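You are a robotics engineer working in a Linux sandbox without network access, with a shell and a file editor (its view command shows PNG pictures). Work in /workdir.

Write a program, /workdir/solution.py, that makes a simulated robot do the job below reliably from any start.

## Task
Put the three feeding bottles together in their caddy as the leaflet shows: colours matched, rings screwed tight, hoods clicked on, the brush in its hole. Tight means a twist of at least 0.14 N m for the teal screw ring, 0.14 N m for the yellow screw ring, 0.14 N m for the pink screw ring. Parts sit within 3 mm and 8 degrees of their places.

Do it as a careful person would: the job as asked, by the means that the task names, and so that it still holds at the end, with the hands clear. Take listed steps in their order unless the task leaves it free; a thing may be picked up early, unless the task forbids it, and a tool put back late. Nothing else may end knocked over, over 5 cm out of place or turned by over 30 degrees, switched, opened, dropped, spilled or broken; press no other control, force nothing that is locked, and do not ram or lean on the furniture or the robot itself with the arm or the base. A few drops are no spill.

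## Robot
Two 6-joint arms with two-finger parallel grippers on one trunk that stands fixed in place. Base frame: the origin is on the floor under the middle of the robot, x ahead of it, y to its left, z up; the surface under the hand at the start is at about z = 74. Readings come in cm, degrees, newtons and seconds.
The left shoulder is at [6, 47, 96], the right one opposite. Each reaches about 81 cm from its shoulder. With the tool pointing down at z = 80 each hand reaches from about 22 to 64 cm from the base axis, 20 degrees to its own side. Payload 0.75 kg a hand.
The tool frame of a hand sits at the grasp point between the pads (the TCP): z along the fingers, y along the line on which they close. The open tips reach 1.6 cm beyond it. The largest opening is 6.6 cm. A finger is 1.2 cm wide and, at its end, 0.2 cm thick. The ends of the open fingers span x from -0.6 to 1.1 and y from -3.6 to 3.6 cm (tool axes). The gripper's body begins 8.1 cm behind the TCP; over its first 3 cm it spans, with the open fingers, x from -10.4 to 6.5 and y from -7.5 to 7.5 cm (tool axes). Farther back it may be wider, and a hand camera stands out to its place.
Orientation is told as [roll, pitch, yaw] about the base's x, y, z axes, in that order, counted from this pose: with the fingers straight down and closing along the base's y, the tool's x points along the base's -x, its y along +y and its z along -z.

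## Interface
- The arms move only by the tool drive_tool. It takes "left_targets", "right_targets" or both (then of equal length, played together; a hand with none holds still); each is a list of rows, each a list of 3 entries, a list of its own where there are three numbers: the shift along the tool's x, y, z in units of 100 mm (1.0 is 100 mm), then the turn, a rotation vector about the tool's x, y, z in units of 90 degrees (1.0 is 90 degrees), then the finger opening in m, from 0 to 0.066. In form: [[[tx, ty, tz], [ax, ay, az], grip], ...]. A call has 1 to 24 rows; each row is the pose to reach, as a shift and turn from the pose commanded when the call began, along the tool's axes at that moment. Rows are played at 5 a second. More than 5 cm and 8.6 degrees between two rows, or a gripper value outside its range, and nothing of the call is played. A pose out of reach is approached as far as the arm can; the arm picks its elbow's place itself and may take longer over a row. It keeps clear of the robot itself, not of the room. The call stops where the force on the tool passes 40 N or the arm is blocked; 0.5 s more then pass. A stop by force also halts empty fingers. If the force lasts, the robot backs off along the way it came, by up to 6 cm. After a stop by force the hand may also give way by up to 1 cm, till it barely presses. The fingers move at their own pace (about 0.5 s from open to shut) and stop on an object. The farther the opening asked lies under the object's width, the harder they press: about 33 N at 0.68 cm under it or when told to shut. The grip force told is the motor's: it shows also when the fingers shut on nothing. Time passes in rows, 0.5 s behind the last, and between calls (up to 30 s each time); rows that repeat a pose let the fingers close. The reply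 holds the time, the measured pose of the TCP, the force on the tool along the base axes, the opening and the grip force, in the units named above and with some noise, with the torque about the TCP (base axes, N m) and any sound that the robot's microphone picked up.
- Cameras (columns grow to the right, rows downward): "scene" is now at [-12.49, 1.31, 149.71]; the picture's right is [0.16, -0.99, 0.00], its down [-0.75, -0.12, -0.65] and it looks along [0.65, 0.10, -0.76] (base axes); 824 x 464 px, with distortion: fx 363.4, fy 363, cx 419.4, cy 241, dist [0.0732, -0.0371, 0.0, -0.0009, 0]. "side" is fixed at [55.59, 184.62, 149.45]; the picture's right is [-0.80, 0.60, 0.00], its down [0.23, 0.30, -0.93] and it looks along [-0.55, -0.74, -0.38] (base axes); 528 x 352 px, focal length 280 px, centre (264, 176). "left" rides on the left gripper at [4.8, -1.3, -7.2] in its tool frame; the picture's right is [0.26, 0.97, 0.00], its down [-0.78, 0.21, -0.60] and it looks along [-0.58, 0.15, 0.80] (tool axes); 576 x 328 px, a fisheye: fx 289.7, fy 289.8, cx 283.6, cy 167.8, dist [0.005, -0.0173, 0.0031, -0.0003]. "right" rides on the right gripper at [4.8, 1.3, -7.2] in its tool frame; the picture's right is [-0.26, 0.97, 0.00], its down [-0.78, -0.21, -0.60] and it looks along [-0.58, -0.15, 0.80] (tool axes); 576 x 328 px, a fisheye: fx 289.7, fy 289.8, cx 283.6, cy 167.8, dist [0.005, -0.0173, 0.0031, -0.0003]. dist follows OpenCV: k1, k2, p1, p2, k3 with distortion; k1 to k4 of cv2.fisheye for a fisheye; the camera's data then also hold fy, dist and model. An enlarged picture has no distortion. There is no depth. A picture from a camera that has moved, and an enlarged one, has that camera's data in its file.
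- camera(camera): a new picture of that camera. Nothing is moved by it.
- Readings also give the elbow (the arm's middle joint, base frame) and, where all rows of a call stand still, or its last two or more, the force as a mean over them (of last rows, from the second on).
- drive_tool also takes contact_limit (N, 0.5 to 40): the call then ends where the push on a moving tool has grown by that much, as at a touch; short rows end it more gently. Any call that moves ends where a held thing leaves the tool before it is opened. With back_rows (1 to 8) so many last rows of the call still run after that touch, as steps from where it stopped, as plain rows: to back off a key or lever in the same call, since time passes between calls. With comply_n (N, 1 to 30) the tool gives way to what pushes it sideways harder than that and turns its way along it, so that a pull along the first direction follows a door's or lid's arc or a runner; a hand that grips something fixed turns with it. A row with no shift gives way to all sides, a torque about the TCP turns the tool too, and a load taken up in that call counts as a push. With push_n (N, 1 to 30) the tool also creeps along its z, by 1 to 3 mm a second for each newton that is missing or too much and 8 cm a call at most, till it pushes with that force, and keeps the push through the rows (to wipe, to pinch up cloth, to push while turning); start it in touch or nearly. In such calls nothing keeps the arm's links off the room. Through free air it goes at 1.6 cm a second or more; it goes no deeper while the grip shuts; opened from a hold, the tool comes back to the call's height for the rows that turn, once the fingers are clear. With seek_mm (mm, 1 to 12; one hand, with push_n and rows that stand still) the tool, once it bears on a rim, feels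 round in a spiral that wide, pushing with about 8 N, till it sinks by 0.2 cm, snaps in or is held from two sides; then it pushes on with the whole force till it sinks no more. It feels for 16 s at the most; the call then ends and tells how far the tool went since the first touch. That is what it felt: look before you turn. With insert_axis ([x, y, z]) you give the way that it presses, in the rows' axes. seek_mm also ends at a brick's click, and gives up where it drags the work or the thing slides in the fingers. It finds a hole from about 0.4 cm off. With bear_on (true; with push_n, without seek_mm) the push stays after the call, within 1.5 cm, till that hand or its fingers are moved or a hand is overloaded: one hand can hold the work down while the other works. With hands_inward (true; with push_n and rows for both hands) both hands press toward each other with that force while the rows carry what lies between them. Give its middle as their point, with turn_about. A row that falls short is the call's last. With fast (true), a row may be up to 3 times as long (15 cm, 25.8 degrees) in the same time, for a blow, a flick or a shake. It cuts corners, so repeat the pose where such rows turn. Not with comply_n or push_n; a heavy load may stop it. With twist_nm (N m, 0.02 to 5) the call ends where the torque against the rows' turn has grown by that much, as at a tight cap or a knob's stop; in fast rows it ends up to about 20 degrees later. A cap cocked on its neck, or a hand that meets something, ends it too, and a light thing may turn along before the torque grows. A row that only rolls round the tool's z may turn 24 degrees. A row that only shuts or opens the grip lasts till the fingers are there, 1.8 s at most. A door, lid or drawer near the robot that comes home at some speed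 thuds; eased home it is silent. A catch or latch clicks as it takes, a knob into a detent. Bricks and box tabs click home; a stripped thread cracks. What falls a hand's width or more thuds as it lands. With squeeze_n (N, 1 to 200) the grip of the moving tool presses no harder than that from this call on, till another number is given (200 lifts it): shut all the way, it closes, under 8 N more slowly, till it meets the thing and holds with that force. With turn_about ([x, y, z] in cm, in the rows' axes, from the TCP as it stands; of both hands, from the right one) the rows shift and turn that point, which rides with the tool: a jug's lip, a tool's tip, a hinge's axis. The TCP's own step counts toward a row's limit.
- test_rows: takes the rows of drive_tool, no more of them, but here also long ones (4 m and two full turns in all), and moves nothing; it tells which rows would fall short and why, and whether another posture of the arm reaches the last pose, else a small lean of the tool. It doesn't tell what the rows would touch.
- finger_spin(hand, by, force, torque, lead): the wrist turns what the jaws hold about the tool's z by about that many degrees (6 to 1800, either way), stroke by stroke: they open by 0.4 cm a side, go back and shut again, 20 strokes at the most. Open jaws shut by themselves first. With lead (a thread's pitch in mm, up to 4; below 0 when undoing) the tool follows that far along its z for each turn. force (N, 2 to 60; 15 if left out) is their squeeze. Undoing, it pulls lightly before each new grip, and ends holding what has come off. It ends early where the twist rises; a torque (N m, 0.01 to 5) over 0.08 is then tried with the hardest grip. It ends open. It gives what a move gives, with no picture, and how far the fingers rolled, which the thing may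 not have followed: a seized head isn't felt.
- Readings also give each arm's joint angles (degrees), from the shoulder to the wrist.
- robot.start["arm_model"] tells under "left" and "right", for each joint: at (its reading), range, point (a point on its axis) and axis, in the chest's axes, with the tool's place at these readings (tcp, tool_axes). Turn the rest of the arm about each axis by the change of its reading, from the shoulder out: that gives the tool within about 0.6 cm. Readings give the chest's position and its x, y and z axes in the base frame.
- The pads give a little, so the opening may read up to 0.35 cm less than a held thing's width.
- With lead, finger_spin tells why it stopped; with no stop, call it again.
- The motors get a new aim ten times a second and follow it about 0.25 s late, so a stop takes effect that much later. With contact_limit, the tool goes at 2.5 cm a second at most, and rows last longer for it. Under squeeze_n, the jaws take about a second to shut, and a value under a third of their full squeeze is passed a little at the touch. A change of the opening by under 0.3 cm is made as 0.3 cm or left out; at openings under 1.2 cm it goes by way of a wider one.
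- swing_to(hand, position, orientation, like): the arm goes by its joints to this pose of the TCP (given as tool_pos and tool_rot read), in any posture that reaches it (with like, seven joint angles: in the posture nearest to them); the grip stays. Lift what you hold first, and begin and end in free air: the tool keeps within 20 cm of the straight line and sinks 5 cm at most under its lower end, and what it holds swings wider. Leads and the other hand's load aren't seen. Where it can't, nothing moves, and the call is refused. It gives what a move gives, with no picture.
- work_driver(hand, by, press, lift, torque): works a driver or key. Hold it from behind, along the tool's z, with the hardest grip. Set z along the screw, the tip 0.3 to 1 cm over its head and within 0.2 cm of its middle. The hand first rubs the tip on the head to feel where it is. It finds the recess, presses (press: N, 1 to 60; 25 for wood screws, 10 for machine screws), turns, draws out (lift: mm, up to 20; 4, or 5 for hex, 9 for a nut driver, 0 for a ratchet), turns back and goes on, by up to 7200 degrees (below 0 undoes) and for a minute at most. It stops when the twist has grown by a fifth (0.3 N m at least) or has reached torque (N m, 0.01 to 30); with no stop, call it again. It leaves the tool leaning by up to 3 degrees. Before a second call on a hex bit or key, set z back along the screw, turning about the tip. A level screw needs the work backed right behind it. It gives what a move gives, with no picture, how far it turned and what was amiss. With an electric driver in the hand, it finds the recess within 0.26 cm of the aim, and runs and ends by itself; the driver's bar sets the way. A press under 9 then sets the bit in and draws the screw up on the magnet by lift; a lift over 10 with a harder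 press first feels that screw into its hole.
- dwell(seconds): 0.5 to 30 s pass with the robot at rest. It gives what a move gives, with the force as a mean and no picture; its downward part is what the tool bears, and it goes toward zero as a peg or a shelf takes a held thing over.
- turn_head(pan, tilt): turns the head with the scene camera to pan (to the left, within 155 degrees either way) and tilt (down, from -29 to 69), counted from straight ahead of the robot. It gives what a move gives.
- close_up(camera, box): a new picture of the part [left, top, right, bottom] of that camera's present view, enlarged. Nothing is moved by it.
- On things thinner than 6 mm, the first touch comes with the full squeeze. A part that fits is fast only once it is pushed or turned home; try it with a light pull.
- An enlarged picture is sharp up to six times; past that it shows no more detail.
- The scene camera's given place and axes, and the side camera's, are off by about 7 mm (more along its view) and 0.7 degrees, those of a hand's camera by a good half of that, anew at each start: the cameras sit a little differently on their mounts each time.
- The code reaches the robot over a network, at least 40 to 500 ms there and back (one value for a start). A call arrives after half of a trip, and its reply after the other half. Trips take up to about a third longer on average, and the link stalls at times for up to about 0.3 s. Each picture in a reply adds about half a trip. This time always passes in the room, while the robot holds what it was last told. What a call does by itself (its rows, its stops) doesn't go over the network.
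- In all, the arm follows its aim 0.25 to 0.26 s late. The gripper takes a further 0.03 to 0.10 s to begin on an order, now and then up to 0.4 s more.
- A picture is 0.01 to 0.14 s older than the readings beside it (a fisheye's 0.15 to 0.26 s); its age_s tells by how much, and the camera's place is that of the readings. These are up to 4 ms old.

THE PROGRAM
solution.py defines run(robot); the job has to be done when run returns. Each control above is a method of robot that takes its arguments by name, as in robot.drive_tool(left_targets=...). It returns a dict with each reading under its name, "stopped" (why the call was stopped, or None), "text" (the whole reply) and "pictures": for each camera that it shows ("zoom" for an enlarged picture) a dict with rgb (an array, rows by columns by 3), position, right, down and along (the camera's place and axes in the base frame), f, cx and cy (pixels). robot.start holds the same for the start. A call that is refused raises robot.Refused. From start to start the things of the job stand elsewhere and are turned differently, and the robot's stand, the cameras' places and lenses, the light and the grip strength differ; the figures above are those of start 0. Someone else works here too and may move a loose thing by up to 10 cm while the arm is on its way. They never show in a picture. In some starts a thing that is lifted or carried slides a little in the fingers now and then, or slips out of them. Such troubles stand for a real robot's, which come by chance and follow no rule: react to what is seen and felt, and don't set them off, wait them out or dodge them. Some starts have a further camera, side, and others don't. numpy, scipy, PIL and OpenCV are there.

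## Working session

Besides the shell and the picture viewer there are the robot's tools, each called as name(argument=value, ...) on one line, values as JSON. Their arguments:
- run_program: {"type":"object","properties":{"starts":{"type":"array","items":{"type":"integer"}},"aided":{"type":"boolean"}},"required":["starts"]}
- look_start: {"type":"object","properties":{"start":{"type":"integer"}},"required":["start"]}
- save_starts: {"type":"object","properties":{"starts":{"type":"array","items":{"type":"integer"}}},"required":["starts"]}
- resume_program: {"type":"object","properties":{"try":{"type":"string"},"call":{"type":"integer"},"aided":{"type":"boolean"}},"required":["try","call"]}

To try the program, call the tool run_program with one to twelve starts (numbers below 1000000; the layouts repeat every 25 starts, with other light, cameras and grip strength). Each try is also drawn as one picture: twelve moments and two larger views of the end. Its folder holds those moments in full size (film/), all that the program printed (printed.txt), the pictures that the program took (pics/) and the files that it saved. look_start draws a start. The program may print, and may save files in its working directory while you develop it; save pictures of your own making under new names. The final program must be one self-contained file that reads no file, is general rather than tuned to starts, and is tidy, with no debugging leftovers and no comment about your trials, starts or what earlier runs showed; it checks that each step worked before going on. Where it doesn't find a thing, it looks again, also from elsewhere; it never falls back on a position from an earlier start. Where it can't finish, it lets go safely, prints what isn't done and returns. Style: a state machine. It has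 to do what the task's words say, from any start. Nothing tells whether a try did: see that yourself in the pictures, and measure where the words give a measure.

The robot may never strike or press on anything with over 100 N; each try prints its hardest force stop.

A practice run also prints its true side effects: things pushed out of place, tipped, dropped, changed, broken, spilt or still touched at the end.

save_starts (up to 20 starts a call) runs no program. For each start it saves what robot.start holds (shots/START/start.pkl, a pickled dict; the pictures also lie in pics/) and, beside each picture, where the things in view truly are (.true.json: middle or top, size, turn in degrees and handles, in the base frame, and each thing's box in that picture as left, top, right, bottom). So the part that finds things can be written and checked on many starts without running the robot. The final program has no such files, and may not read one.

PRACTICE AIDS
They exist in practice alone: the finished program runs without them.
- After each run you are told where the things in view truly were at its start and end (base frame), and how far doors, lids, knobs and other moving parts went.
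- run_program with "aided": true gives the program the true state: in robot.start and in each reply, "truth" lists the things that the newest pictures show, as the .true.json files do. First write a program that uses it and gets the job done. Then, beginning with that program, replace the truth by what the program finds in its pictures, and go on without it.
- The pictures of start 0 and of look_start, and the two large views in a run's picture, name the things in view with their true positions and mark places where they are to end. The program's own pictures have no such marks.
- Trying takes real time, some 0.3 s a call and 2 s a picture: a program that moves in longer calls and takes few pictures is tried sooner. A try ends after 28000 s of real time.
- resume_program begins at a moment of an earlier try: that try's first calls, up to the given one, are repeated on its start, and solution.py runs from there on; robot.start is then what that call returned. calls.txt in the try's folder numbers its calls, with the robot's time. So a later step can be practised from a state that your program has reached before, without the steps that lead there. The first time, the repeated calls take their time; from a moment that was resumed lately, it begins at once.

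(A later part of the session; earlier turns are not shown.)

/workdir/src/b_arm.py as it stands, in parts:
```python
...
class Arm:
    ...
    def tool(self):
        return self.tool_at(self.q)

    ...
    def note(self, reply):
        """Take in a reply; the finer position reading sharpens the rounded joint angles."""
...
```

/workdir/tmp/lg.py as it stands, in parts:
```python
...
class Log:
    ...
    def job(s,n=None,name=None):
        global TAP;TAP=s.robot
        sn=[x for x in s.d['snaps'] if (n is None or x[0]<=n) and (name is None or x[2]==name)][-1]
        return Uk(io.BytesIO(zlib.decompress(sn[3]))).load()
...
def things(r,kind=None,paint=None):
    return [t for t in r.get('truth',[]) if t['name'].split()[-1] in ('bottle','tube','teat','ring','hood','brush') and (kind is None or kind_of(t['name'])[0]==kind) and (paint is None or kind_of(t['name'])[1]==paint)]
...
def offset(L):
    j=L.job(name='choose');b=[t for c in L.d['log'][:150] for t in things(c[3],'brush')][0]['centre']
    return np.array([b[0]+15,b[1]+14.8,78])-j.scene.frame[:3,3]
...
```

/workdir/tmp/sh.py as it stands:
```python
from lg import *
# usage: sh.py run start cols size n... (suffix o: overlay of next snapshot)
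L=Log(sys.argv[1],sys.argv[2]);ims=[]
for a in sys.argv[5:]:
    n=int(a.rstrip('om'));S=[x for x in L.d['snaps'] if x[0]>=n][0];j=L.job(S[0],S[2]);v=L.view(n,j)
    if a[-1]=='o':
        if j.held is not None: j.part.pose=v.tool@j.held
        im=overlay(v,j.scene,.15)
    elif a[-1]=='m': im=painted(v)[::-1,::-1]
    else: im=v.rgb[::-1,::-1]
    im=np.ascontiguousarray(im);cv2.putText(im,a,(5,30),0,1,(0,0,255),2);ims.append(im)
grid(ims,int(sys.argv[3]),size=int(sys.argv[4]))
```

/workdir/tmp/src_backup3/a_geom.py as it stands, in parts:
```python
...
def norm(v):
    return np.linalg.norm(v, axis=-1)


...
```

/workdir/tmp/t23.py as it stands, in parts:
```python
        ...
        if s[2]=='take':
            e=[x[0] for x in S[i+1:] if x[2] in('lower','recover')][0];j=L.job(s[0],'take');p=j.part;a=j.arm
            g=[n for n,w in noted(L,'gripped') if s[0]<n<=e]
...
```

```bash
cd /workdir && sed -n 1,346p src/c_view.py
```

```text
# ---------------------------------------------------------------- pictures

def picture_pose(picture):
    u, _, v = np.linalg.svd(np.c_[picture["right"], picture["down"], picture["along"]])
    return pose(u @ v, picture["position"])


def lens_pixels(lens, points):
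    """Pixels of points in a camera's own axes."""
    x, y, z = np.moveaxis(points, -1, 0)
    if "dist" in lens:
        r = np.maximum(np.hypot(x, y), 1e-9)
        theta = np.arctan2(r, z)
        scale = theta * np.polyval([*lens["dist"][3::-1], 1], np.minimum(theta, 1.4) ** 2) / r
    else:
        scale = 1 / np.maximum(z, 0.3)
    return np.stack([lens["cx"] + lens["f"] * scale * x, lens["cy"] + lens["f"] * scale * y], -1)


# The corners of the finger on the +y side, in tool axes, with the jaws shut.
FINGER = np.array([[x, y, z] for z, xs, ys in ((1.6, (-0.5, 0.85), (0, 0.25)), (-2.5, (-2.3, 2.2), (0.3, 2.2)),
                                              (-4.6, (-3.0, 2.6), (0.5, 2.7))) for x in xs for y in ys])
HUES = {"teal": 170, "pink": 338, "yellow": 46, "tan": 34, "orange": 18, "purple": 258}


def finger_section(z):
    """The back, inner, front and outer face of a finger at a level of the tool."""
    levels = FINGER.reshape(3, 4, 3)[::-1]
    return [np.interp(z, levels[:, 0, 2], levels[:, corner, axis]) for corner in (0, 3) for axis in (0, 1)]


def in_picture(arm, tool, gap, points):
    """Which points the hand's camera shows from a tool pose, clear of the fingers."""
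    whole, mount, own = arm.robot.start["pictures"][arm.name], arm.camera_mount(), apply(inverse(tool), points)
    pixels = lens_pixels(whole, apply(inverse(mount), own))
    x, y, z = np.moveaxis(np.linspace(mount[:3, 3], own, 25), -1, 0)
    back, inner, front, outer = finger_section(z)
    aside = abs(y) - gap / 2
    covered = (z < 1.75) & (x > back - 0.15) & (x < front + 0.15) & (aside > inner - 0.05) & (aside < outer + 0.15)
    return np.all((pixels > 3) & (pixels < np.array(whole["rgb"].shape[1::-1]) - 3), -1) & ~covered.any(0)


class View:
    """An enlarged, undistorted picture from a hand camera."""

    def __init__(self, arm, picture):
        self.arm, self.rgb = arm, picture["rgb"]
        self.lens = {key: picture[key] for key in ("f", "cx", "cy")}
        self.q = arm.backward(picture_pose(picture) @ inverse(arm.mount))[0]
        self.gap = arm.gap
        self.outlines, self.tints = {}, {}
        self.update()

    def hsv(self):
        balanced = (self.rgb / (255 * self.arm.white)).astype(np.float32)
        return cv2.split(cv2.cvtColor(cv2.GaussianBlur(balanced, (0, 0), 0.8), cv2.COLOR_RGB2HSV))

    def blind(self):
        """Where the hand's own fingers hide the view."""
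        mask = np.zeros(self.rgb.shape[:2], np.uint8)
        for side in (1, -1):
            corners = (FINGER[:, None] + ball([0, self.gap / 2, 0], 0.2)).reshape(-1, 3) * [1, side, 1]
            pixels = np.clip(self.pixels(apply(self.tool, corners)), -3e4, 3e4)
            cv2.fillConvexPoly(mask, cv2.convexHull(pixels.astype(np.int32)), 1)
        return mask > 0

    def readable(self):
        """Where there is light enough to tell a colour."""
        return ~self.blind & (self.hsv[2] > 0.13)

    def masks(self):
        """Where each colour shows."""
        hue, saturation, _ = self.hsv

        def within(low, high, least):
            return (hue > low) & (hue < high) & (saturation > least) & self.readable

        def cleaned(mask):
            return cv2.morphologyEx(mask.astype(np.uint8), cv2.MORPH_OPEN, np.ones((3, 3))) > 0

        warm, golden = within(27, 62, 0.3), hue + 35 * saturation > 63
        orange = cleaned(within(8, 29, 0.5) & (hue < 9 + 28 * saturation))
        tan = cleaned(warm & ~golden & ~orange)
        return {"teal": cleaned(within(150, 192, 0.3)), "pink": cleaned(within(315, 358, 0.24)),
                "yellow": cleaned(warm & ~tan & ~orange & (saturation > 0.38)), "tan": tan, "orange": orange,
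                "purple": cleaned(within(232, 285, 0.18))}

    def sharp(self):
        """Where the colour changes abruptly, away from the fingers."""
        smooth = cv2.GaussianBlur(self.rgb.astype(np.float32), (0, 0), 1.2)
        change = norm(np.concatenate([cv2.Sobel(smooth, -1, 1, 0), cv2.Sobel(smooth, -1, 0, 1)], -1)) / 8
        near_fingers = cv2.dilate(self.blind.astype(np.uint8), np.ones((5, 5))) > 0
        return (change > 1.5 + 0.015 * norm(smooth)) & ~near_fingers

    def smooth(self):
        return cv2.GaussianBlur(np.sqrt(self.rgb.astype(np.float32) / 255), (0, 0), 1.0)

    def tint(self, paint):
        """How strongly each pixel shows a colour."""
        if paint not in self.tints:
            hue, saturation, value = self.hsv
            likeness = np.clip(2 - abs((hue - HUES[paint] + 180) % 360 - 180) / 16, 0, 1)
            self.tints[paint] = saturation * likeness * np.clip(value / 0.08 - 0.4, 0, 1)
        return self.tints[paint]

    def outline(self, mask):
        """The places between the pixels where the patches of a mask end at a sharp edge."""
        if id(mask) not in self.outlines:
            whole = filled(mask)
            across = np.argwhere((whole[:, 1:] != whole[:, :-1]) & self.sharp[:, 1:]) + [0, 0.5]
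            down = np.argwhere((whole[1:] != whole[:-1]) & self.sharp[1:]) + [0.5, 0]
            self.outlines[id(mask)] = mask, np.vstack([across, down])[:, ::-1]
        return self.outlines[id(mask)][1]

    def update(self):
        """Take the camera's pose from the arm's present calibration."""
        self.tool = self.arm.tool_at(self.q)
        self.camera = self.tool @ self.arm.camera_mount()
        self.eye = self.camera[:3, 3]

    def pixels(self, points, camera=None):
        camera = self.camera if camera is None else camera
        return lens_pixels(self.lens, (points - camera[:3, 3]) @ camera[:3, :3])

    def rays(self, pixels):
        flat = (np.asarray(pixels, float) - [self.lens["cx"], self.lens["cy"]]) / self.lens["f"]
        return unit(np.concatenate([flat, np.ones_like(flat[..., :1])], -1) @ self.camera[:3, :3].T)

    def on_level(self, pixels, height):
        rays = self.rays(pixels)
        return self.eye + rays * (height - self.eye[2]) / np.minimum(rays[..., 2:], -1e-3)

    def inside(self, pixels, border=0):
        size = np.array(self.rgb.shape[1::-1])
        return np.all((pixels >= border) & (pixels <= size - 1 - border), -1)

    def shows(self, mask, pixels):
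        """The mask at these pixels; false outside the picture."""
        at = np.clip(np.round(pixels), 0, np.array(mask.shape[::-1]) - 1).astype(int)
        return mask[at[..., 1], at[..., 0]] & self.inside(pixels)

    @staticmethod
    def sample(image, pixels):
        """An image's values at a table of places between its pixels."""
        return cv2.remap(image, pixels.astype(np.float32), None, cv2.INTER_LINEAR, borderMode=cv2.BORDER_REPLICATE)


def photograph(arm, points, margin=6):
    """A picture of the part of the hand camera's view that holds the points."""
    whole = arm.robot.start["pictures"][arm.name]
    camera = arm.tool @ arm.camera_mount()
    pixels = lens_pixels(whole, (points - camera[:3, 3]) @ camera[:3, :3])
    size = np.array(whole["rgb"].shape[1::-1])
    low = np.clip(pixels.min(0) - margin, 0, size - 50)
    high = np.clip(pixels.max(0) + margin, low + 50, size)
    reply = arm.robot.close_up(camera=arm.name, box=[int(v) for v in (*low, *high)])
    return View(arm, reply["pictures"]["zoom"])


def looking_at(arm, target, distance, azimuth, tilt, roll=0.0):
    """The tool pose that shows a target just beyond the finger tips, at that distance."""
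    axes = pointing(azimuth, tilt, roll)
    sight = unit([-0.27, 0.07 * arm.side, 1])
    return pose(axes, target - axes @ (arm.mount[:3, 3] + distance * sight))


def filled(mask):
    """The mask with its holes closed."""
    outlines, _ = cv2.findContours(mask.astype(np.uint8), cv2.RETR_EXTERNAL, cv2.CHAIN_APPROX_SIMPLE)
    return cv2.drawContours(np.zeros(mask.shape, np.uint8), outlines, -1, 1, -1) > 0


def ball(centre, radius):
    return np.asarray(centre) + radius * unit([p for p in itertools.product((-1, 0, 1), repeat=3) if any(p)])


# ---------------------------------------------------------------- the caddy

# In the caddy's axes: origin on its top at the middle hole, x away from the dots, y along the row.
HOLE_PITCH, HOLE_RADIUS = 8.5, 2.757
DOT_X, DOT_RADIUS = -3.983, 0.79
BRUSH_HOLE_Y, BRUSH_HOLE_RADIUS = -15.1, 0.652
CADDY_LOW, CADDY_HIGH = np.array([-5.31, -17.51, -3.0]), np.array([4.12, 12.9, 0.0])
DOTS = np.array([[DOT_X, i * HOLE_PITCH, 0] for i in (1, 0, -1)])
CADDY_CORNERS = np.array([[x, y, 0] for x, y in ((CADDY_LOW[0], CADDY_LOW[1]), (CADDY_LOW[0], CADDY_HIGH[1]),
                                                 (CADDY_HIGH[0], CADDY_HIGH[1]), (CADDY_HIGH[0], CADDY_LOW[1]))])
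COLOURS = ("teal", "yellow", "pink")


def caddy_outline():
    """Points on the edges of the caddy's white top, and their directions into the white."""
    points, inward = [], []
    circles = [([0, dot[1], 0], HOLE_RADIUS, 32) for dot in DOTS] + [(dot, DOT_RADIUS, 20) for dot in DOTS]
    for centre, radius, count in circles + [([0, BRUSH_HOLE_Y, 0], BRUSH_HOLE_RADIUS, 16)]:
        out = about(2, np.arange(count) * 360 / count)[:, :, 0]
        points.append(centre + radius * out)
        inward.append(out)
    for a, b in zip(CADDY_CORNERS, np.roll(CADDY_CORNERS, -1, 0)):
        shares = np.linspace(0.03, 0.97, int(2 * norm(b - a)))[:, None]
        points.append(a + shares * (b - a))
        inward.append(np.tile(unit(np.cross(b - a, UP)), (len(shares), 1)))
    return np.vstack(points), np.vstack(inward)


CADDY_EDGES, CADDY_INWARD = caddy_outline()


def coloured_dots(view):
    """Round coloured patches on white, as (colour, pixel, area)."""
    hue, saturation, _ = view.hsv
    found = []
    for colour, middle in zip(COLOURS, (172, 47, 338)):
        mask = (abs((hue - middle + 180) % 360 - 180) < 22) & (saturation > 0.27)
        count, labels, stats, centres = cv2.connectedComponentsWithStats(mask.astype(np.uint8))
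        for i in range(1, count):
            if 30 < stats[i, 4] < 5000:
                patch = (labels == i).astype(np.uint8)
                rim = cv2.dilate(patch, np.ones((9, 9))) > cv2.dilate(patch, np.ones((5, 5)))
                if np.median(saturation[rim]) < 0.24:
                    found.append((colour, centres[i], stats[i, 4]))
    return found


def row_of_dots(view, height, radius, pitch):
    """Three evenly spaced dots of the three colours: the row's pose, its colours from the left, its places."""
    dots = []
    for colour, pixel, area in coloured_dots(view):
        place = view.on_level(pixel, height)
        across, down = view.on_level(pixel + np.eye(2), height) - place
        if 0.5 < area * norm(np.cross(across, down)) / (math.pi * radius ** 2) < 2.2:
            dots.append((colour, place))
    best, least = None, 0.29 * pitch
    for row in itertools.permutations(dots, 3):
        a, b, c = (place for _, place in row)
        if len({colour for colour, _ in row}) == 3 and a[1] > c[1]:
            error = abs(norm(a - c) / 2 - pitch) + 1.5 * norm(a + c - 2 * b)
            if error < least:
                along = unit(a - c)
                axes = np.c_[np.cross(along, UP), along, UP]
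                best, least = (pose(axes, b), [colour for colour, _ in row], np.array([a, b, c])), error
    return best


def camera_by_caddy(view, camera, shown=True, least=130, spread=np.inf):
    """Refine a camera pose, given in the caddy's axes, on those of the caddy's edges that are shown.

    Gives the pose and the information on it, or None where fewer than the least number of points fit."""
    white = view.rgb.min(2).astype(np.float32)
    for width in (14, 8, 4, 2):
        at = view.pixels(CADDY_EDGES, camera)
        along = unit(view.pixels(CADDY_EDGES + 0.01 * np.cross(CADDY_INWARD, UP), camera) - at)
        normal = along[:, ::-1] * [1, -1]
        normal *= np.sign(np.sum((view.pixels(CADDY_EDGES + 0.01 * CADDY_INWARD, camera) - at) * normal, 1))[:, None]
        offsets = np.arange(-width - 2, width + 2.1, 0.5)
        lines = at[:, None] + offsets[:, None] * normal[:, None]
        shade = sum(view.sample(white, lines + k * along[:, None]) for k in (-1, 0, 1)) / 3
        seen = view.inside(lines).all(1) & shown
        if seen.sum() < 0.7 * least:
            return None
        level = np.median(shade[seen, -1])
        rise = (shade[:, 3:-2] - shade[:, :-5]) * (shade[:, 5:] > 0.88 * level)
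        seen &= rise.max(1) > 0.04 * level
        edge = at + (offsets[0] + 0.75 + 0.5 * peak_of(shade[:, 3:-2] - shade[:, :-5], rise.argmax(1)))[:, None] * normal
        if seen.sum() < 0.7 * least:
            return None

        def misses(step):
            return np.sum((view.pixels(CADDY_EDGES[seen], nudged(camera, step)) - edge[seen]) * normal[seen], 1)

        step = np.zeros(6)
        for _ in range(3):
            weight = 1 / np.hypot(misses(step) / (0.2 * width), 1)
            step, info = gauss_newton(lambda s: np.r_[weight * misses(s), s / spread], step, 1)
        miss = abs(misses(step))
        camera = nudged(camera, step)
    return (camera, info) if np.median(miss) < 0.35 and (miss < 0.6).sum() > least else None


def peak_of(rows, index):
    """The place of each row's peak near its index, between the samples."""
    index = np.clip(index, 1, rows.shape[1] - 2)
    a, b, c = (rows[np.arange(len(rows)), index + k] for k in (-1, 0, 1))
    return index + np.clip(0.5 * (a - c) / np.minimum(a - 2 * b + c, -1e-6), -1, 1)


def sight_caddy(view, top):
    """Find the caddy in a picture: the camera's pose in the caddy's axes, its information, the colours."""
    rough = row_of_dots(view, top, DOT_RADIUS, HOLE_PITCH)
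    if rough is None:
        return None
    row, colours, places = rough
    camera, pixels = shifted(inverse(row) @ view.camera, DOTS[1]), view.pixels(places)
    step, _ = gauss_newton(lambda s: np.r_[(view.pixels(DOTS, nudged(camera, s)) - pixels).ravel(),
                                           s[:3] / 3, s[3:] / 3], np.zeros(6), 4)
    fit = camera_by_caddy(view, nudged(camera, step))
    return fit and (*fit, colours)


def white_of(view, camera):
    """The camera's colour cast, from the caddy's white top."""
    pixels = view.pixels(CADDY_EDGES + 0.3 * CADDY_INWARD, camera)
    colours = view.sample(view.rgb.astype(np.float32), pixels[None, view.shows(~view.blind, pixels)])[0]
    return np.median(colours / np.maximum(colours[:, 1:2], 1), 0)


def calibrate(arms, sightings, caddy):
    """Fit the arms' calibrations and the caddy's pose to sightings (view, camera in caddy, information)."""
    size = len(CALIBRATION_SPREAD)
    model_noise = np.diag([0.035] * 3 + [0.05] * 3) ** 2
    weights = [np.linalg.cholesky(np.linalg.inv(0.3 * np.linalg.inv(info) + model_noise)).T
               for _, _, info in sightings]
    spread = np.r_[20, 20, 0.4, 10, np.tile(CALIBRATION_SPREAD, len(arms))]

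    def placed(x):
        return nudged(caddy, np.r_[x[:3], 0, 0, x[3]])

    def misses(x):
        out = []
        for i, arm in enumerate(arms):
            own = [k for k, s in enumerate(sightings) if s[0].arm is arm]
            if own:
                c = x[4 + i * size:4 + (i + 1) * size]
                told = (inverse(placed(x)) @ arm.tool_at(np.array([sightings[k][0].q for k in own]), c)
                        @ arm.camera_mount(c))
                seen = np.array([sightings[k][1] for k in own])
                steps = np.c_[told[:, :3, 3] - seen[:, :3, 3],
                              turn_of(told[:, :3, :3] @ np.swapaxes(seen[:, :3, :3], 1, 2))]
                out += [weights[k] @ step for k, step in zip(own, steps)]
        return np.array(out)

    x = np.r_[np.zeros(4), np.concatenate([arm.calibration for arm in arms])]
    trust = np.ones((len(sightings), 1))
    for _ in range(5):
        x, _ = gauss_newton(lambda v: np.r_[(trust * misses(v)).ravel(), v / spread], x, 1)
        trust = 1 / np.hypot(norm(misses(x)) / 4, 1)[:, None]
    for i, arm in enumerate(arms):
        arm.calibration = x[4 + i * size:4 + (i + 1) * size]
    return placed(x), norm(misses(x))
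```

```bash
cd /workdir/tmp && export OMP_NUM_THREADS=1 OPENBLAS_NUM_THREADS=1; grep -h "caddy?" ../runs/020_start*/notes.txt | awk '{n=$4; f=($5=="None"); b=int(n/20)*20; t[b]++; x[b]+=f} END{for(k in t) print k, t[k], x[k]}' | sort -n; grep -h -B1 -A1 "caddy? [0-9]* None" ../runs/020_start32/notes.txt | cut -c1-140 | head; grep -c "caddy? [0-9]* None" ../runs/020_start*/notes.txt | tr '\n' ' '; python3 sh.py 20 29 3 500 297o 300o 292o
```

```text
0 2 2
20 1 1
40 3 1
60 5 1
80 24 1
100 60 1
120 47 1
140 11 0
160 3 0
180 1 0
[310 597s] STATE carry purple vent
[314 608s] caddy? 120 None
[317 612s] caddy? 8 None
[317 612s] SETBACK the caddy is not where it was
../runs/020_start29/notes.txt:3 ../runs/020_start30/notes.txt:1 ../runs/020_start31/notes.txt:0 ../runs/020_start32/notes.txt:2 ../runs/020_start33/notes.txt:0 ../runs/020_start34/notes.txt:0 ../runs/020_start35/notes.txt:0 ../runs/020_start36/notes.txt:0 ../runs/020_start37/notes.txt:0 ../runs/020_start38/notes.txt:1 ../runs/020_start39/notes.txt:0 ../runs/020_start40/notes.txt:1 
```

View /workdir/tmp/a.png

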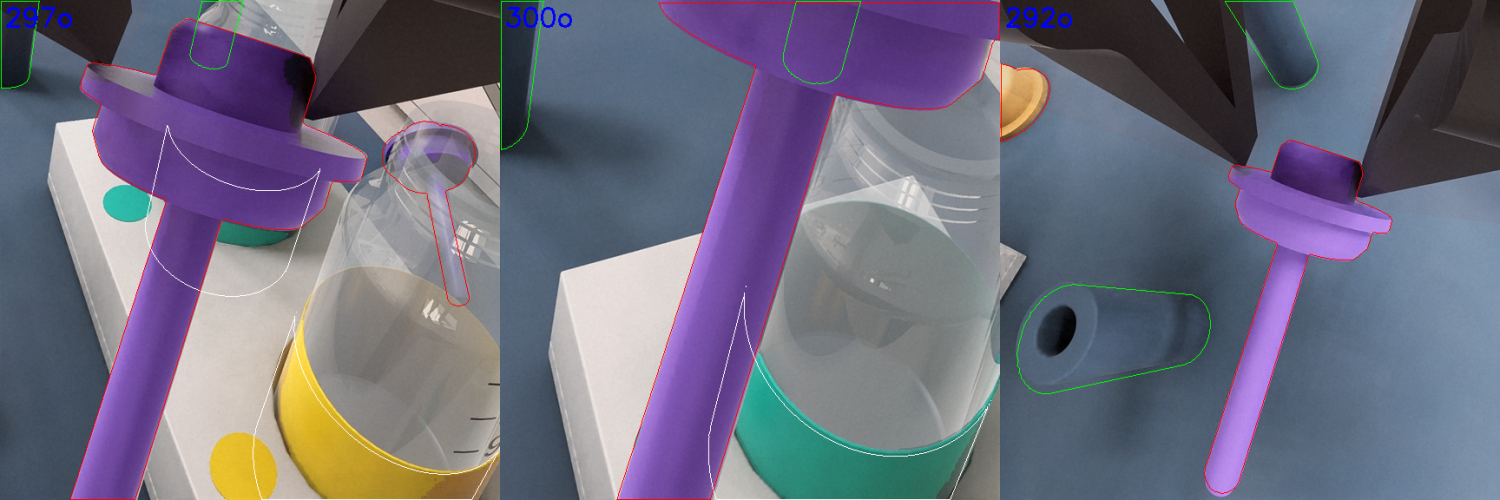

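```bash
cd /workdir/tmp && export OMP_NUM_THREADS=1 OPENBLAS_NUM_THREADS=1; sed -i "s/if x\[2\] in('lower','recover')\]\[0\]/if x[2] in('insert','set_down','recover','end')][0]/" t23.py; sed -i 's/if jump>.35: print(.*/if jump>.45 and p.kind!="teat": print(st,p,f"{a.name[0]}{j.hold.slant}"," ".join(f"{n}:{(x-d[1]).round(1)}t{t}g{gp}" for k,(n,x,t,gp) in enumerate(rows) if k and norm(x-rows[k-1][1])>.3))/' t23.py; python3 t23.py 20 29 30 31 32 33 34 35 36 37 38 39 40 2>&1 | cut -c1-220 | head -70; python3 sh.py 20 32 2 500 314o 317o
```

```text
29 purple vent l65 330:[-1.1  0.1  2.3]t78g2.11 331:[-0.9  0.1  3.1]t76g0.0
   new place 548 bottle teat [42.8 19.5 76.2] 112 hand at 19.7
30 purple vent l65 402:[0. 0. 0.]t66g2.87 410:[10.3  2.9 -3.7]t0g0.0
   new place 410 vent tube [ 71.6 -22.5  75.3] 76 hand at 29.3
   new place 539 bottle teat [ 54.6 -22.4  76.2] 113 hand at 19.6
31 teal bottle l35 
   new place 507 bottle teat [ 46.2 -11.3  76.2] 112 hand at 17.8
   new place 590 bottle teat [44.1 -7.4 76.2] 112 hand at 18.5
33 purple vent l45 316:[0. 0. 0.]t73g1.5 317:[ -8.2 -16.7  -0.7]t76g0.0
   new place 317 vent tube [16.2  6.7  7.9] 137 hand at 75.6
   new place 865 bottle teat [45.3  2.3 76.2] 111 hand at 17.7
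35 yellow bottle l45 
35 purple vent r65 380:[0.3 0.3 0.3]t40g1.96
35 purple vent r45 412:[0. 0. 0.]t75g2.0 416:[ 0.3 -0.3  0.1]t31g2.0
   new place 666 bottle teat [44.2 17.5 76.2] 111 hand at 19.2
   new place 721 bottle teat [44.4 13.9 76.2] 112 hand at 18.5
   new place 767 bottle teat [ 44.6 -10.2  76.2] 111 hand at 19.1
36 teal bottle l45 187:[-0.3  0.6 -0. ]t28g5.22
36 purple vent l25 319:[-0.4  0.5  0.2]t16g1.97
   new place 467 bottle teat [ 50.3 -15.7  76.2] 112 hand at 20.3
   new place 549 bottle teat [49.6 -1.9 76.2] 112 hand at 17.4
37 pink bottle r35 250:[ 0.5 -0.   1. ]t11g5.2
38 teal bottle l35 189:[-0.6  0.1  0.9]t20g5.29
38 yellow bottle l35 228:[ 0.3  0.3 -0.4]t10g5.26
38 pink bottle l35 287:[-0.3  0.5  0.1]t20g5.22
38 purple vent l45 354:[-0.5  0.3  0.2]t43g1.96 355:[-0.4  0.7  0.4]t15g1.96
38 purple vent l65 379:[0. 0. 0.]t85g3.81 383:[0.2 0.4 0. ]t74g3.81
38 teal hood r45 1240:[-0.3  0.   0.2]t45g4.96
38 yellow hood r25 1278:[-0.1  0.5  0. ]t17g5.01
   new place 603 bottle teat [51.6 17.4 77. ] 0 hand at 16.0
   new place 656 bottle teat [47.   7.5 77. ] 0 hand at 20.8
   new place 496 bottle teat [44.7 24.6 76.2] 112 hand at 18.4
   new place 644 bottle teat [45.6 21.  76.2] 112 hand at 16.7
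40 teal bottle l35 190:[-0.2  0.3  0.2]t24g5.22
40 purple vent l35 314:[0. 0. 0.]t1g3.8 315:[ 1.9 -0.8  4.3]t75g1.5
   new place 315 vent tube [42.2 39.1 75.3] 75 hand at 9.3
   new place 519 bottle teat [34.1 18.5 76.2] 111 hand at 13.4
   new place 648 bottle teat [44.7  6.7 76.2] 111 hand at 18.8
```

View /workdir/tmp/a.png

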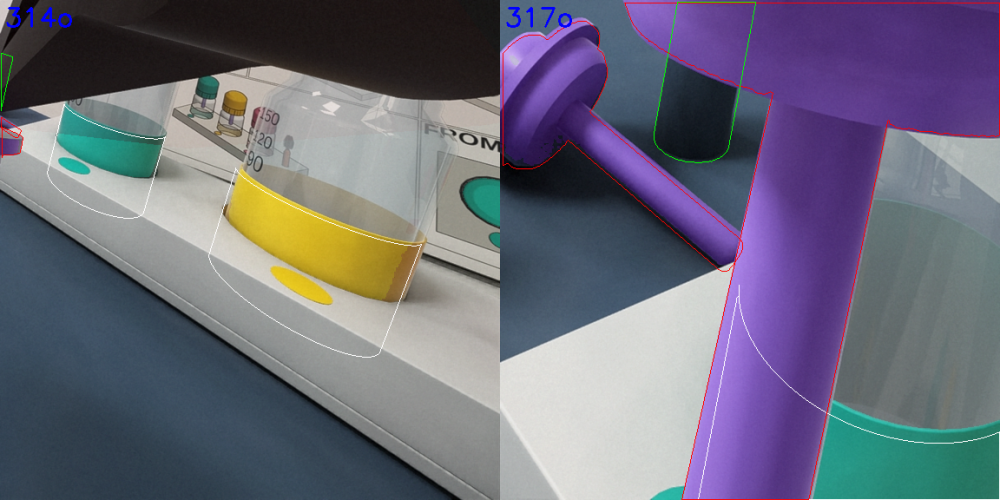

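```bash
cd /workdir/tmp && export OMP_NUM_THREADS=1 OPENBLAS_NUM_THREADS=1; (python3 t33.py 20 vent 29 30 31 32 33 34 35 36 37 38 39 40; python3 t33.py 18 vent 0 1 2 3) 2>&1 | sort -k3,3 -k2.2,2 | cut -c1-170
```

```text
0:147 l100 w0.8 hN t84 g0.63 H0.2/3/.94 H0.0/1/.97 [10.60 -10.86 t73] 0.0
36:144 l70r w0.8 hN t76 g0.67 H0.1/0/.75 H0.0/0/.86
38:398 l85 w0.8 hN t76 g0.67 H0.1/1/.90 H0.0/0/.93
31:373 l90 w0.8 hN t76 g0.66 H0.1/1/.74 H0.0/1/.90
2:144 r100 w0.8 hN t76 g0.65 H0.3/3/.97 H0.0/0/.97 [-6.38 -21.71 t75] 0.0
30:322 l25 w2.1 h0 t0 g1.96 H0.2/2/.88 H0.0/0/.80 [-0.06 0.08 t0] 0.2 P0.21/0.4/0.78
33:379 l25 w2.1 h0 t0 g1.97 H0.2/2/.82 H0.3/2/.82 [-0.00 0.22 t0] 0.2 P0.15/0.4/0.86
35:328 l25 w2.1 h0 t0 g1.98 H0.3/3/.87 H0.0/0/.86 [-0.14 0.04 t0] 0.2 P0.19/0.1/0.75
36:300 l25 w2.1 h0 t0 g1.97 H0.2/2/.89 H0.4/3/.82 [-0.07 0.31 t1] 0.1 P0.11/0.5/0.81
37:272 l25 w2.1 h0 t0 g2.0 H0.1/1/.85 H0.0/0/.75 [0.00 0.00 t0] 0.1 P0.05/0.5/0.80
39:331 l25 w2.1 h0 t0 g1.97 H0.1/1/.80 H0.0/0/.76 [0.03 -0.10 t1] 0.1 P0.19/0.1/0.84
0:347 l35 w2.1 h2 t0 g1.96 H0.4/2/.80 H0.1/1/.92 [-0.14 0.15 t0] 0.0 P0.09/1.1/0.90
1:277 l35 w2.1 h0 t76 g1.97 H0.0/0/.57 H0.1/0/.90 [0.05 0.13 t1] -0.0 P0.06/0.6/0.82
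29:409 l35 w2.1 h2 t0 g1.98 H0.3/2/.91 H0.1/1/.86 [-0.14 0.03 t2] 0.3 P0.05/0.1/0.78
2:576 l35 w2.1 h0 t76 g0.0 !the purple vent
32:366 l35 w2.1 h1 t76 g1.98 H0.2/1/.88 H0.2/1/.82 [-0.16 -0.12 t1] 0.2 P0.06/0.2/0.81
34:336 l35 w2.1 h0 t0 g2.0 H0.4/3/.95 H0.1/1/.89 [-0.18 -0.09 t2] 0.2 P0.06/0.3/0.80
34:365 l35 w2.1 h1 t76 g1.95 H0.1/1/.93 H0.1/0/.84 [-0.20 -0.25 t1] 0.2 P0.15/0.2/0.77
3:258 l35 w2.1 h0 t0 g1.99 H0.1/0/.81 H0.1/0/.92 [0.05 0.13 t0] 0.0 P0.11/0.3/0.80
3:292 l35 w2.1 h1 t0 g1.95 H0.1/1/.73 H0.0/0/.91 [-0.14 0.03 t0] 0.0 P0.09/0.3/0.82
40:301 l35 w2.1 h1 t0 g3.8 !left
29:348 l35r w2.1 h0 t76 g1.98 H0.1/0/.89 H0.0/0/.99 [-0.12 -0.07 t1] 0.0 P0.05/2.8/0.93
37:143 l35r w2.1 hN t66 g1.95 H0.2/1/.98 H0.0/0/.96
38:424 l35r w2.1 hN t76 g1.95 H0.2/1/.95 H0.0/0/.99
1:307 l45 w2.1 h1 t76 g1.97 H0.1/0/.95 H0.1/1/.81 [-0.09 -0.05 t1] -0.1 P0.03/0.4/0.86
1:340 l45 w2.1 h2 t66 g1.95 H0.0/0/.86 H0.1/0/.93 [-0.20 0.10 t0] 0.0 P0.09/0.7/0.82
2:610 l45 w2.1 h0 t76 g1.95 H0.4/3/.82 H0.0/0/.84 [-0.20 0.11 t0] 0.0 P0.19/0.7/0.85
31:398 l45 w2.1 h2 t76 g1.96 H0.2/2/.72 H0.5/4/.81 [-0.13 0.29 t2] 0.1 P0.23/0.7/0.61
32:398 l45 w2.1 h2 t76 g1.98 H0.6/4/.64 H0.5/4/.87 [-0.36 -0.05 t2] 0.2 P0.04/0.1/0.77
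33:303 l45 w2.1 h0 t65 g1.5 H0.1/0/.00 !is not in
36:333 l45 w2.1 h1 t76 g2.03 H0.7/6/.68 H0.4/4/.84 [-0.22 -0.04 t1] 0.1 P0.18/0.6/0.71
38:335 l45 w2.1 h0 t0 g1.96 H0.7/1/.62 H0.2/1/.69 [-0.28 0.05 t2] 0.0 P0.03/0.4/0.76
3:322 l45 w2.1 h2 t76 g1.99 H0.3/1/.87 H0.2/1/.79 [-0.26 0.18 t0] -0.0 P0.21/4.7/0.53
40:273 l45 w2.1 h0 t76 g1.99 H0.2/2/.76 H0.5/4/.79 [-0.22 -0.05 t2] 0.2 P0.09/0.2/0.77
40:333 l45 w2.1 h1 t76 g1.99 H0.5/4/.85 H0.2/1/.77 [-0.31 -0.08 t2] 0.2 P0.10/0.2/0.75
40:364 l45 w2.1 h2 t0 g1.96 H0.4/2/.80 !room for the
40:390 l45 w2.1 h2 t76 g3.81 H0.1/0/.84 H0.1/1/.82 [-0.22 -0.04 t1] 0.1 P0.19/0.2/0.72
0:314 l45r w2.1 h1 t76 g1.96 H0.1/1/.96 H0.1/1/.97 [0.09 0.20 t2] -0.0 P0.13/0.5/0.94
2:643 l55 w2.1 h1 t76 g1.95 H0.2/0/.92 H0.2/1/.79 [-0.33 0.15 t1] -0.0 P0.07/0.6/0.78
32:332 l55 w2.1 h0 t76 g1.95 H0.1/1/.77 H0.1/0/.69 [-0.44 0.06 t0] 0.2 P0.18/0.3/0.70
33:410 l55 w2.1 h1 t76 g1.97 H0.2/1/.75 H0.1/0/.67 [-0.19 0.06 t1] 0.2 P0.21/0.0/0.63
34:396 l55 w2.1 h2 t76 g2.0 H0.4/3/.76 H0.2/1/.66 [0.01 0.22 t1] 0.2 P0.15/0.1/0.62
36:363 l55 w2.1 h2 t76 g3.8 H0.1/0/.76 H0.2/1/.88 [-0.21 -0.06 t1] 0.1 P0.11/0.4/0.67
37:302 l55 w2.1 h2 t76 g1.95 H0.1/0/.70 H0.3/1/.76 [-0.30 0.10 t1] 0.1 P0.12/0.3/0.55
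37:334 l55 w2.1 h1 t76 g1.95 H0.1/1/.81 H0.2/1/.66 [-0.41 0.05 t1] 0.5 P0.14/0.1/0.60
29:272 l65 w2.1 h0 t76 g2.93 H0.2/5/.81 !not where it
29:315 l65 w2.1 h0 t76 g1.98 H3.3/0/.81 !is not in
29:380 l65 w2.1 h1 t76 g1.96 H0.2/1/.75 H0.1/1/.78 [-0.30 0.10 t2] 0.2 P0.11/0.3/0.59
30:387 l65 w2.1 h2 t66 g2.87 H0.2/5/.81 !left
31:303 l65 w2.1 h0 t76 g1.96 H0.2/2/.78 H0.0/0/.67 [0.00 0.00 t1] 0.2 P0.18/0.3/0.59
32:291 l65 w2.1 h0 t76 g1.98 H0.0/1/.65 !not where it
38:366 l65 w2.1 h1 t85 g3.81 H0.2/1/.79 H0.2/1/.77 [-0.22 -0.00 t2] 0.2 P0.16/0.4/0.59
39:364 l65 w2.1 h1 t76 g1.96 H0.0/0/.78 H0.2/1/.85 [-0.20 0.22 t2] 0.2 P0.13/0.2/0.66
39:393 l65 w2.1 h2 t76 g1.96 H0.1/1/.81 H0.3/1/.78 [-0.32 0.02 t2] 0.1 P0.13/0.3/0.63
30:354 l65r w2.1 h1 t85 g1.96 H0.2/1/.77 H1.1/7/.74 H0.3/2/.84 [-0.37 -0.16 t7] -0.1 P0.03/0.3/0.83
31:146 l65r w2.1 hN t76 g1.96 H0.2/1/.87 H0.3/2/.78
0:284 r45 w2.1 h0 t75 g1.96 H0.1/0/.93 H0.0/0/.75 [-0.07 -0.07 t1] -0.0 P0.08/0.7/0.78
31:337 r45 w2.1 h1 t76 g1.98 H0.2/1/.77 H0.2/1/.77 [-0.38 0.16 t2] 0.1 P0.10/0.4/0.81
35:397 r45 w2.1 h1 t76 g2.0 H1.1/8/.78 H0.1/1/.86 [-0.09 0.05 t2] 0.2 P0.14/0.4/0.67
38:451 r45 w2.1 h2 t76 g1.97 H0.3/3/.71 H0.5/3/.71 H0.0/0/.72 [-0.28 -0.02 t0] 0.0 P0.13/0.2/0.72
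30:430 r55r w2.1 h2 t76 g1.96 H0.3/3/.93 H0.3/3/.76 [0.03 -0.14 t3] 0.3 P0.21/0.2/0.87
35:146 r65 w2.1 hN !room for the
2:673 r65r w2.1 h2 t76 g1.98 H0.2/1/.92 H0.1/1/.85 [-0.30 -0.09 t3] -0.1 P0.18/0.9/0.93
35:167 r65r w2.1 hN t76 g1.98 H0.2/0/.86 H0.0/0/.89
35:360 r65r w2.1 h2 t85 g1.96 H0.2/2/.89 H0.7/6/.81 H0.1/1/.73 [-0.36 -0.21 t1] 0.0 P0.05/0.2/0.79
1:143 l75 w4.0 hN t76 g3.8 H0.2/2/.84 H0.0/0/.91 [-9.07 -10.61 t75] -0.1
```

```bash
cd /workdir/tmp && export OMP_NUM_THREADS=1 OPENBLAS_NUM_THREADS=1; cat > t35.py <<'E'
from lg import *
# calls in a range: t35.py run start from to kind
L=Log(sys.argv[1],sys.argv[2]);off=offset(L);kind=sys.argv[5]
for n in range(int(sys.argv[3]),int(sys.argv[4])+1):
    _,name,kw,r=L.calls[n];j=L.job(n);a=j.arm;h=a.name
    if h+'_tool_pos' not in r: continue
    a.note(r);T=things(r,kind);t=min(T,key=lambda t:norm(t['centre']-off-a.tool[:3,3])) if T else None
    print(n,name[:5],{k:v for k,v in kw.items() if not k.endswith('targets')},r['time'],a.tool[:3,3].round(2),'gap',a.gap,r[h+'_grasp_force'],'F',r[h+'_contact_force'],(r['stopped'] or '')[-30:],r.get('heard',''),t and ((np.array(t['centre'])-off).round(2),t['tilt']))
E
python3 t35.py 20 33 312 318 vent; python3 t35.py 20 40 310 316 vent; python3 t35.py 20 29 326 332 vent; python3 sh.py 20 33 2 500 313o 310o 2>/dev/null || python3 - <<'E'
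from lg import *
print([n for n in Log(20,33).d['views'] if 300<n<320])
E
```

```text
313 drive {} 581.4 [34.77 14.63 81.06] gap 6.6 0.0 F [0.5, 0.4, 2.6]   (array([30.42, 11.99, 75.84]), 65)
314 drive {} 583.1 [33.98 14.06 78.27] gap 6.6 0.1 F [2.0, -0.5, 3.5]   (array([30.42, 11.99, 75.84]), 65)
315 drive {} 583.9 [33.79 14.05 78.13] gap 6.6 0.0 F [5.4, -5.4, -4.7]   (array([30.42, 11.99, 75.84]), 65)
316 drive {'squeeze_n': 14} 587.1 [33.68 14.04 78.18] gap 1.5 0.1 F [5.4, -4.2, -4.2]   (array([28.62, 10.79, 75.54]), 73)
317 drive {} 588.5 [33.77 13.89 81.22] gap 0.0 8.7 F [1.0, -0.7, -5.4]  thud (array([44.12,  0.39, 76.44]), 76)
318 dwell {'seconds': 0.5} 589.5 [33.79 13.89 81.26] gap 0.0 8.9 F [0.7, 0.1, -4.9]   (array([44.12,  0.39, 76.44]), 76)
310 dwell {'seconds': 0.5} 594.7 [44.61 36.87 85.55] gap 6.54 0.1 F [9.7, -4.5, -2.6]   (array([42.92, 38.13, 77.79]), 0)
312 drive {} 596.0 [44.49 37.03 85.16] gap 6.54 0.2 F [7.9, -3.7, -2.1]   (array([42.92, 38.13, 77.79]), 0)
313 drive {} 597.9 [43.01 37.93 82.68] gap 6.54 0.2 F [1.2, -1.0, 2.7]   (array([42.92, 38.13, 77.79]), 0)
314 drive {'squeeze_n': 14} 600.8 [42.91 37.98 82.41] gap 3.8 11.5 F [-1.0, -0.3, 1.9]   (array([42.92, 38.23, 77.89]), 1)
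315 drive {} 602.4 [43.13 37.93 84.5 ] gap 1.5 0.0 F [1.2, -0.3, 0.4] d pose is now the measured one  (array([42.92, 39.33, 75.39]), 75)
316 swing {'hand': 'left', 'position': [43.3397241741124, 37.74158978362097, 85.52763658484362], 'orientation': [-0.08255697516587679, -33.180562846161756, 144.96907730545178], 'like': [18.583376731074807, 36.207628345068386, 0.0, 82.55560980972169, -9.00913275431191, 93.26940862441192, 165.6]} 603.3 [43.19 37.9  84.52] gap 0.0 7.4 F [0.4, -0.9, -1.7]   (array([42.82, 39.33, 75.39]), 76)
326 drive {} 615.7 [44.7  31.08 81.03] gap 6.59 0.0 F [1.4, -0.9, 2.4]   (array([42.38, 34.88, 76.3 ]), 76)
327 drive {} 617.3 [44.49 31.49 78.22] gap 6.59 0.1 F [0.7, -1.2, 2.9]   (array([42.38, 34.88, 76.3 ]), 76)
328 drive {} 618.1 [44.45 31.48 78.01] gap 6.59 0.0 F [0.6, 0.3, 2.7]   (array([42.38, 34.88, 76.3 ]), 76)
329 drive {'squeeze_n': 14} 621.9 [44.41 31.56 77.91] gap 1.98 11.5 F [-1.7, 1.5, 3.7]   (array([42.28, 35.08, 76.3 ]), 75)
330 drive {} 623.3 [44.59 31.49 80.96] gap 2.11 0.1 F [1.7, -0.8, -5.7]   (array([42.88, 34.48, 76.9 ]), 78)
331 dwell {'seconds': 0.5} 624.4 [44.74 31.51 81.15] gap 0.0 25.8 F [-0.5, -0.2, -3.7]   (array([42.88, 34.78, 76.3 ]), 76)
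[303, 306, 309, 312, 319]
```

```bash
cd /workdir/tmp && export OMP_NUM_THREADS=1 OPENBLAS_NUM_THREADS=1; python3 - <<'E'
from lg import *
L=Log(20,33)
for n in (316,317): print(L.calls[n][3]['text'][:600]);print()
L=Log(20,40)
for n in (314,315): print(L.calls[n][3]['text'][:300]);print()
L=Log(20,29)
for n in (330,): print(L.calls[n][3]['text'][:300]);print()
E
grep -A6 "^\[303 " ../runs/020_start33/notes.txt | cut -c1-170;  python3 sh.py 20 33 3 450 306o 309o 312o
```

```text
time: 587.1
left_tool_pos: [33.78, 14.12, 78.03]
left_tool_rot: [0.9, 21.0, 34.0]
left_contact_force: [5.4, -4.2, -4.2]
left_mean force: [5.42, -4.45, -3.3]
left_torque: [-0.02, 0.18, 0.0]
left_finger_gap: 1.5
left_grasp_force: 0.1
left_joint angles: [40.7, 36.0, 0.0, 96.1, 24.0, 57.0, 59.6]
left_elbow: [22.99, 32.41, 116.79]
right_tool_pos: [28.29, -47.38, 112.06]
right_tool_rot: [-1.7, -0.7, -0.7]
right_contact_force: [2.4, 0.2, 1.1]
right_mean force: [1.85, 0.15, 0.66]
right_torque: [-0.03, -0.05, 0.02]
right_finger_gap: 6.6
right_grasp_force: 0.0
right_joint angles: [0.5, -24.9, 0.0, 102.8

time: 588.5
left_tool_pos: [33.88, 13.96, 81.07]
left_tool_rot: [0.4, 21.0, 33.5]
left_contact_force: [1.0, -0.7, -5.4]
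left_torque: [-0.14, -0.13, 0.11]
left_finger_gap: 0.0
left_grasp_force: 8.7
left_joint angles: [40.7, 32.4, 0.0, 95.5, 23.2, 60.7, 61.1]
left_elbow: [22.01, 33.18, 118.07]
right_tool_pos: [28.28, -47.38, 112.06]
right_tool_rot: [-1.7, -0.7, -0.7]
right_contact_force: [1.8, 0.0, 0.7]
right_torque: [0.02, -0.05, 0.04]
right_finger_gap: 6.6
right_grasp_force: 0.1
right_joint angles: [0.5, -25.0, 0.0, 102.8, -1.7, 101.5, 0.8]
right_elbow: [-1.29, -47.08, 125.7]
left joints allow

time: 600.8
left_tool_pos: [42.58, 37.97, 82.46]
left_tool_rot: [0.7, -35.8, 144.7]
left_contact_force: [-1.0, -0.3, 1.9]
left_mean force: [-0.48, 0.06, 2.01]
left_torque: [-0.04, 0.03, 0.02]
left_finger_gap: 3.8
left_grasp_force: 11.5
left_joint angles: [18.6, 39.8, 0.0, 83.6, -9.0, 91.3, 166.1]
le

time: 602.4
left_tool_pos: [42.81, 37.92, 84.55]
left_tool_rot: [0.5, -35.0, 144.7]
left_contact_force: [1.2, -0.3, 0.4]
left_torque: [0.0, 0.13, 0.0]
left_finger_gap: 1.5
left_grasp_force: 0.0
left_joint angles: [18.6, 37.5, 0.0, 83.1, -9.0, 93.3, 165.6]
left_elbow: [27.79, 39.69, 116.2]
right_tool

time: 623.3
left_tool_pos: [44.65, 31.1, 80.86]
left_tool_rot: [-3.2, 8.6, -59.4]
left_contact_force: [1.7, -0.8, -5.7]
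left_torque: [-0.02, -0.2, -0.05]
left_finger_gap: 2.11
left_grasp_force: 0.1
left_joint angles: [23.5, 31.5, 0.0, 95.1, -2.8, 62.3, -34.2]
left_elbow: [24.99, 38.7, 118.5]
right_t

[303 567s] caddy [array([-0.11,  0.01,  0.09]), array([-0.22,  0.13,  0.17])]
[303 567s] in place? teal bottle [0.1  0.2  0.03] across 0.23 tilt 1.7 share 0.29 cover 0.88 sight 1.09
[303 567s] in place? yellow bottle [ 0.18 -0.05  0.19] across 0.26 tilt 0.9 share 0.42 cover 0.85 sight 1.13
[303 567s] in place? pink bottle [ 0.16 -0.    0.21] across 0.25 tilt 0.5 share 0.37 cover 0.97 sight 1.20
[303 567s] STATE choose pink bottle
[303 567s] move purple vent left 45 0 2.1 hole 0 [53.47 10.35 80.3 ]
[303 567s] STATE inspect purple vent
[306 573s] follow purple vent [27.44 10.24 74.33] [0.78 0.47 0.41] moved [ 0.01 -0.    0.02] share 0.94 cover 0.99 sight 1.00
[309 578s] follow purple vent [27.47 10.26 74.3 ] [0.78 0.47 0.41] moved [ 0.03  0.02 -0.03] share 0.90 cover 0.98 sight 1.00
[309 578s] STATE take purple vent
[312 580s] follow purple vent [27.47 10.28 74.29] [0.78 0.47 0.41] moved [ 0.01  0.01 -0.01] share 0.87 cover 0.93 sight 1.00
[316 587s] gripped 1.5 of 2.1 miss 0.07 [-0.13 -0.08 -0.  ]
[319 590s] in hand [5.45 0.03 6.27] [-0.71  0.   -0.71] moved [0.03 0.03 0.07] 0.1 share 0.00 gap 0.0
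```

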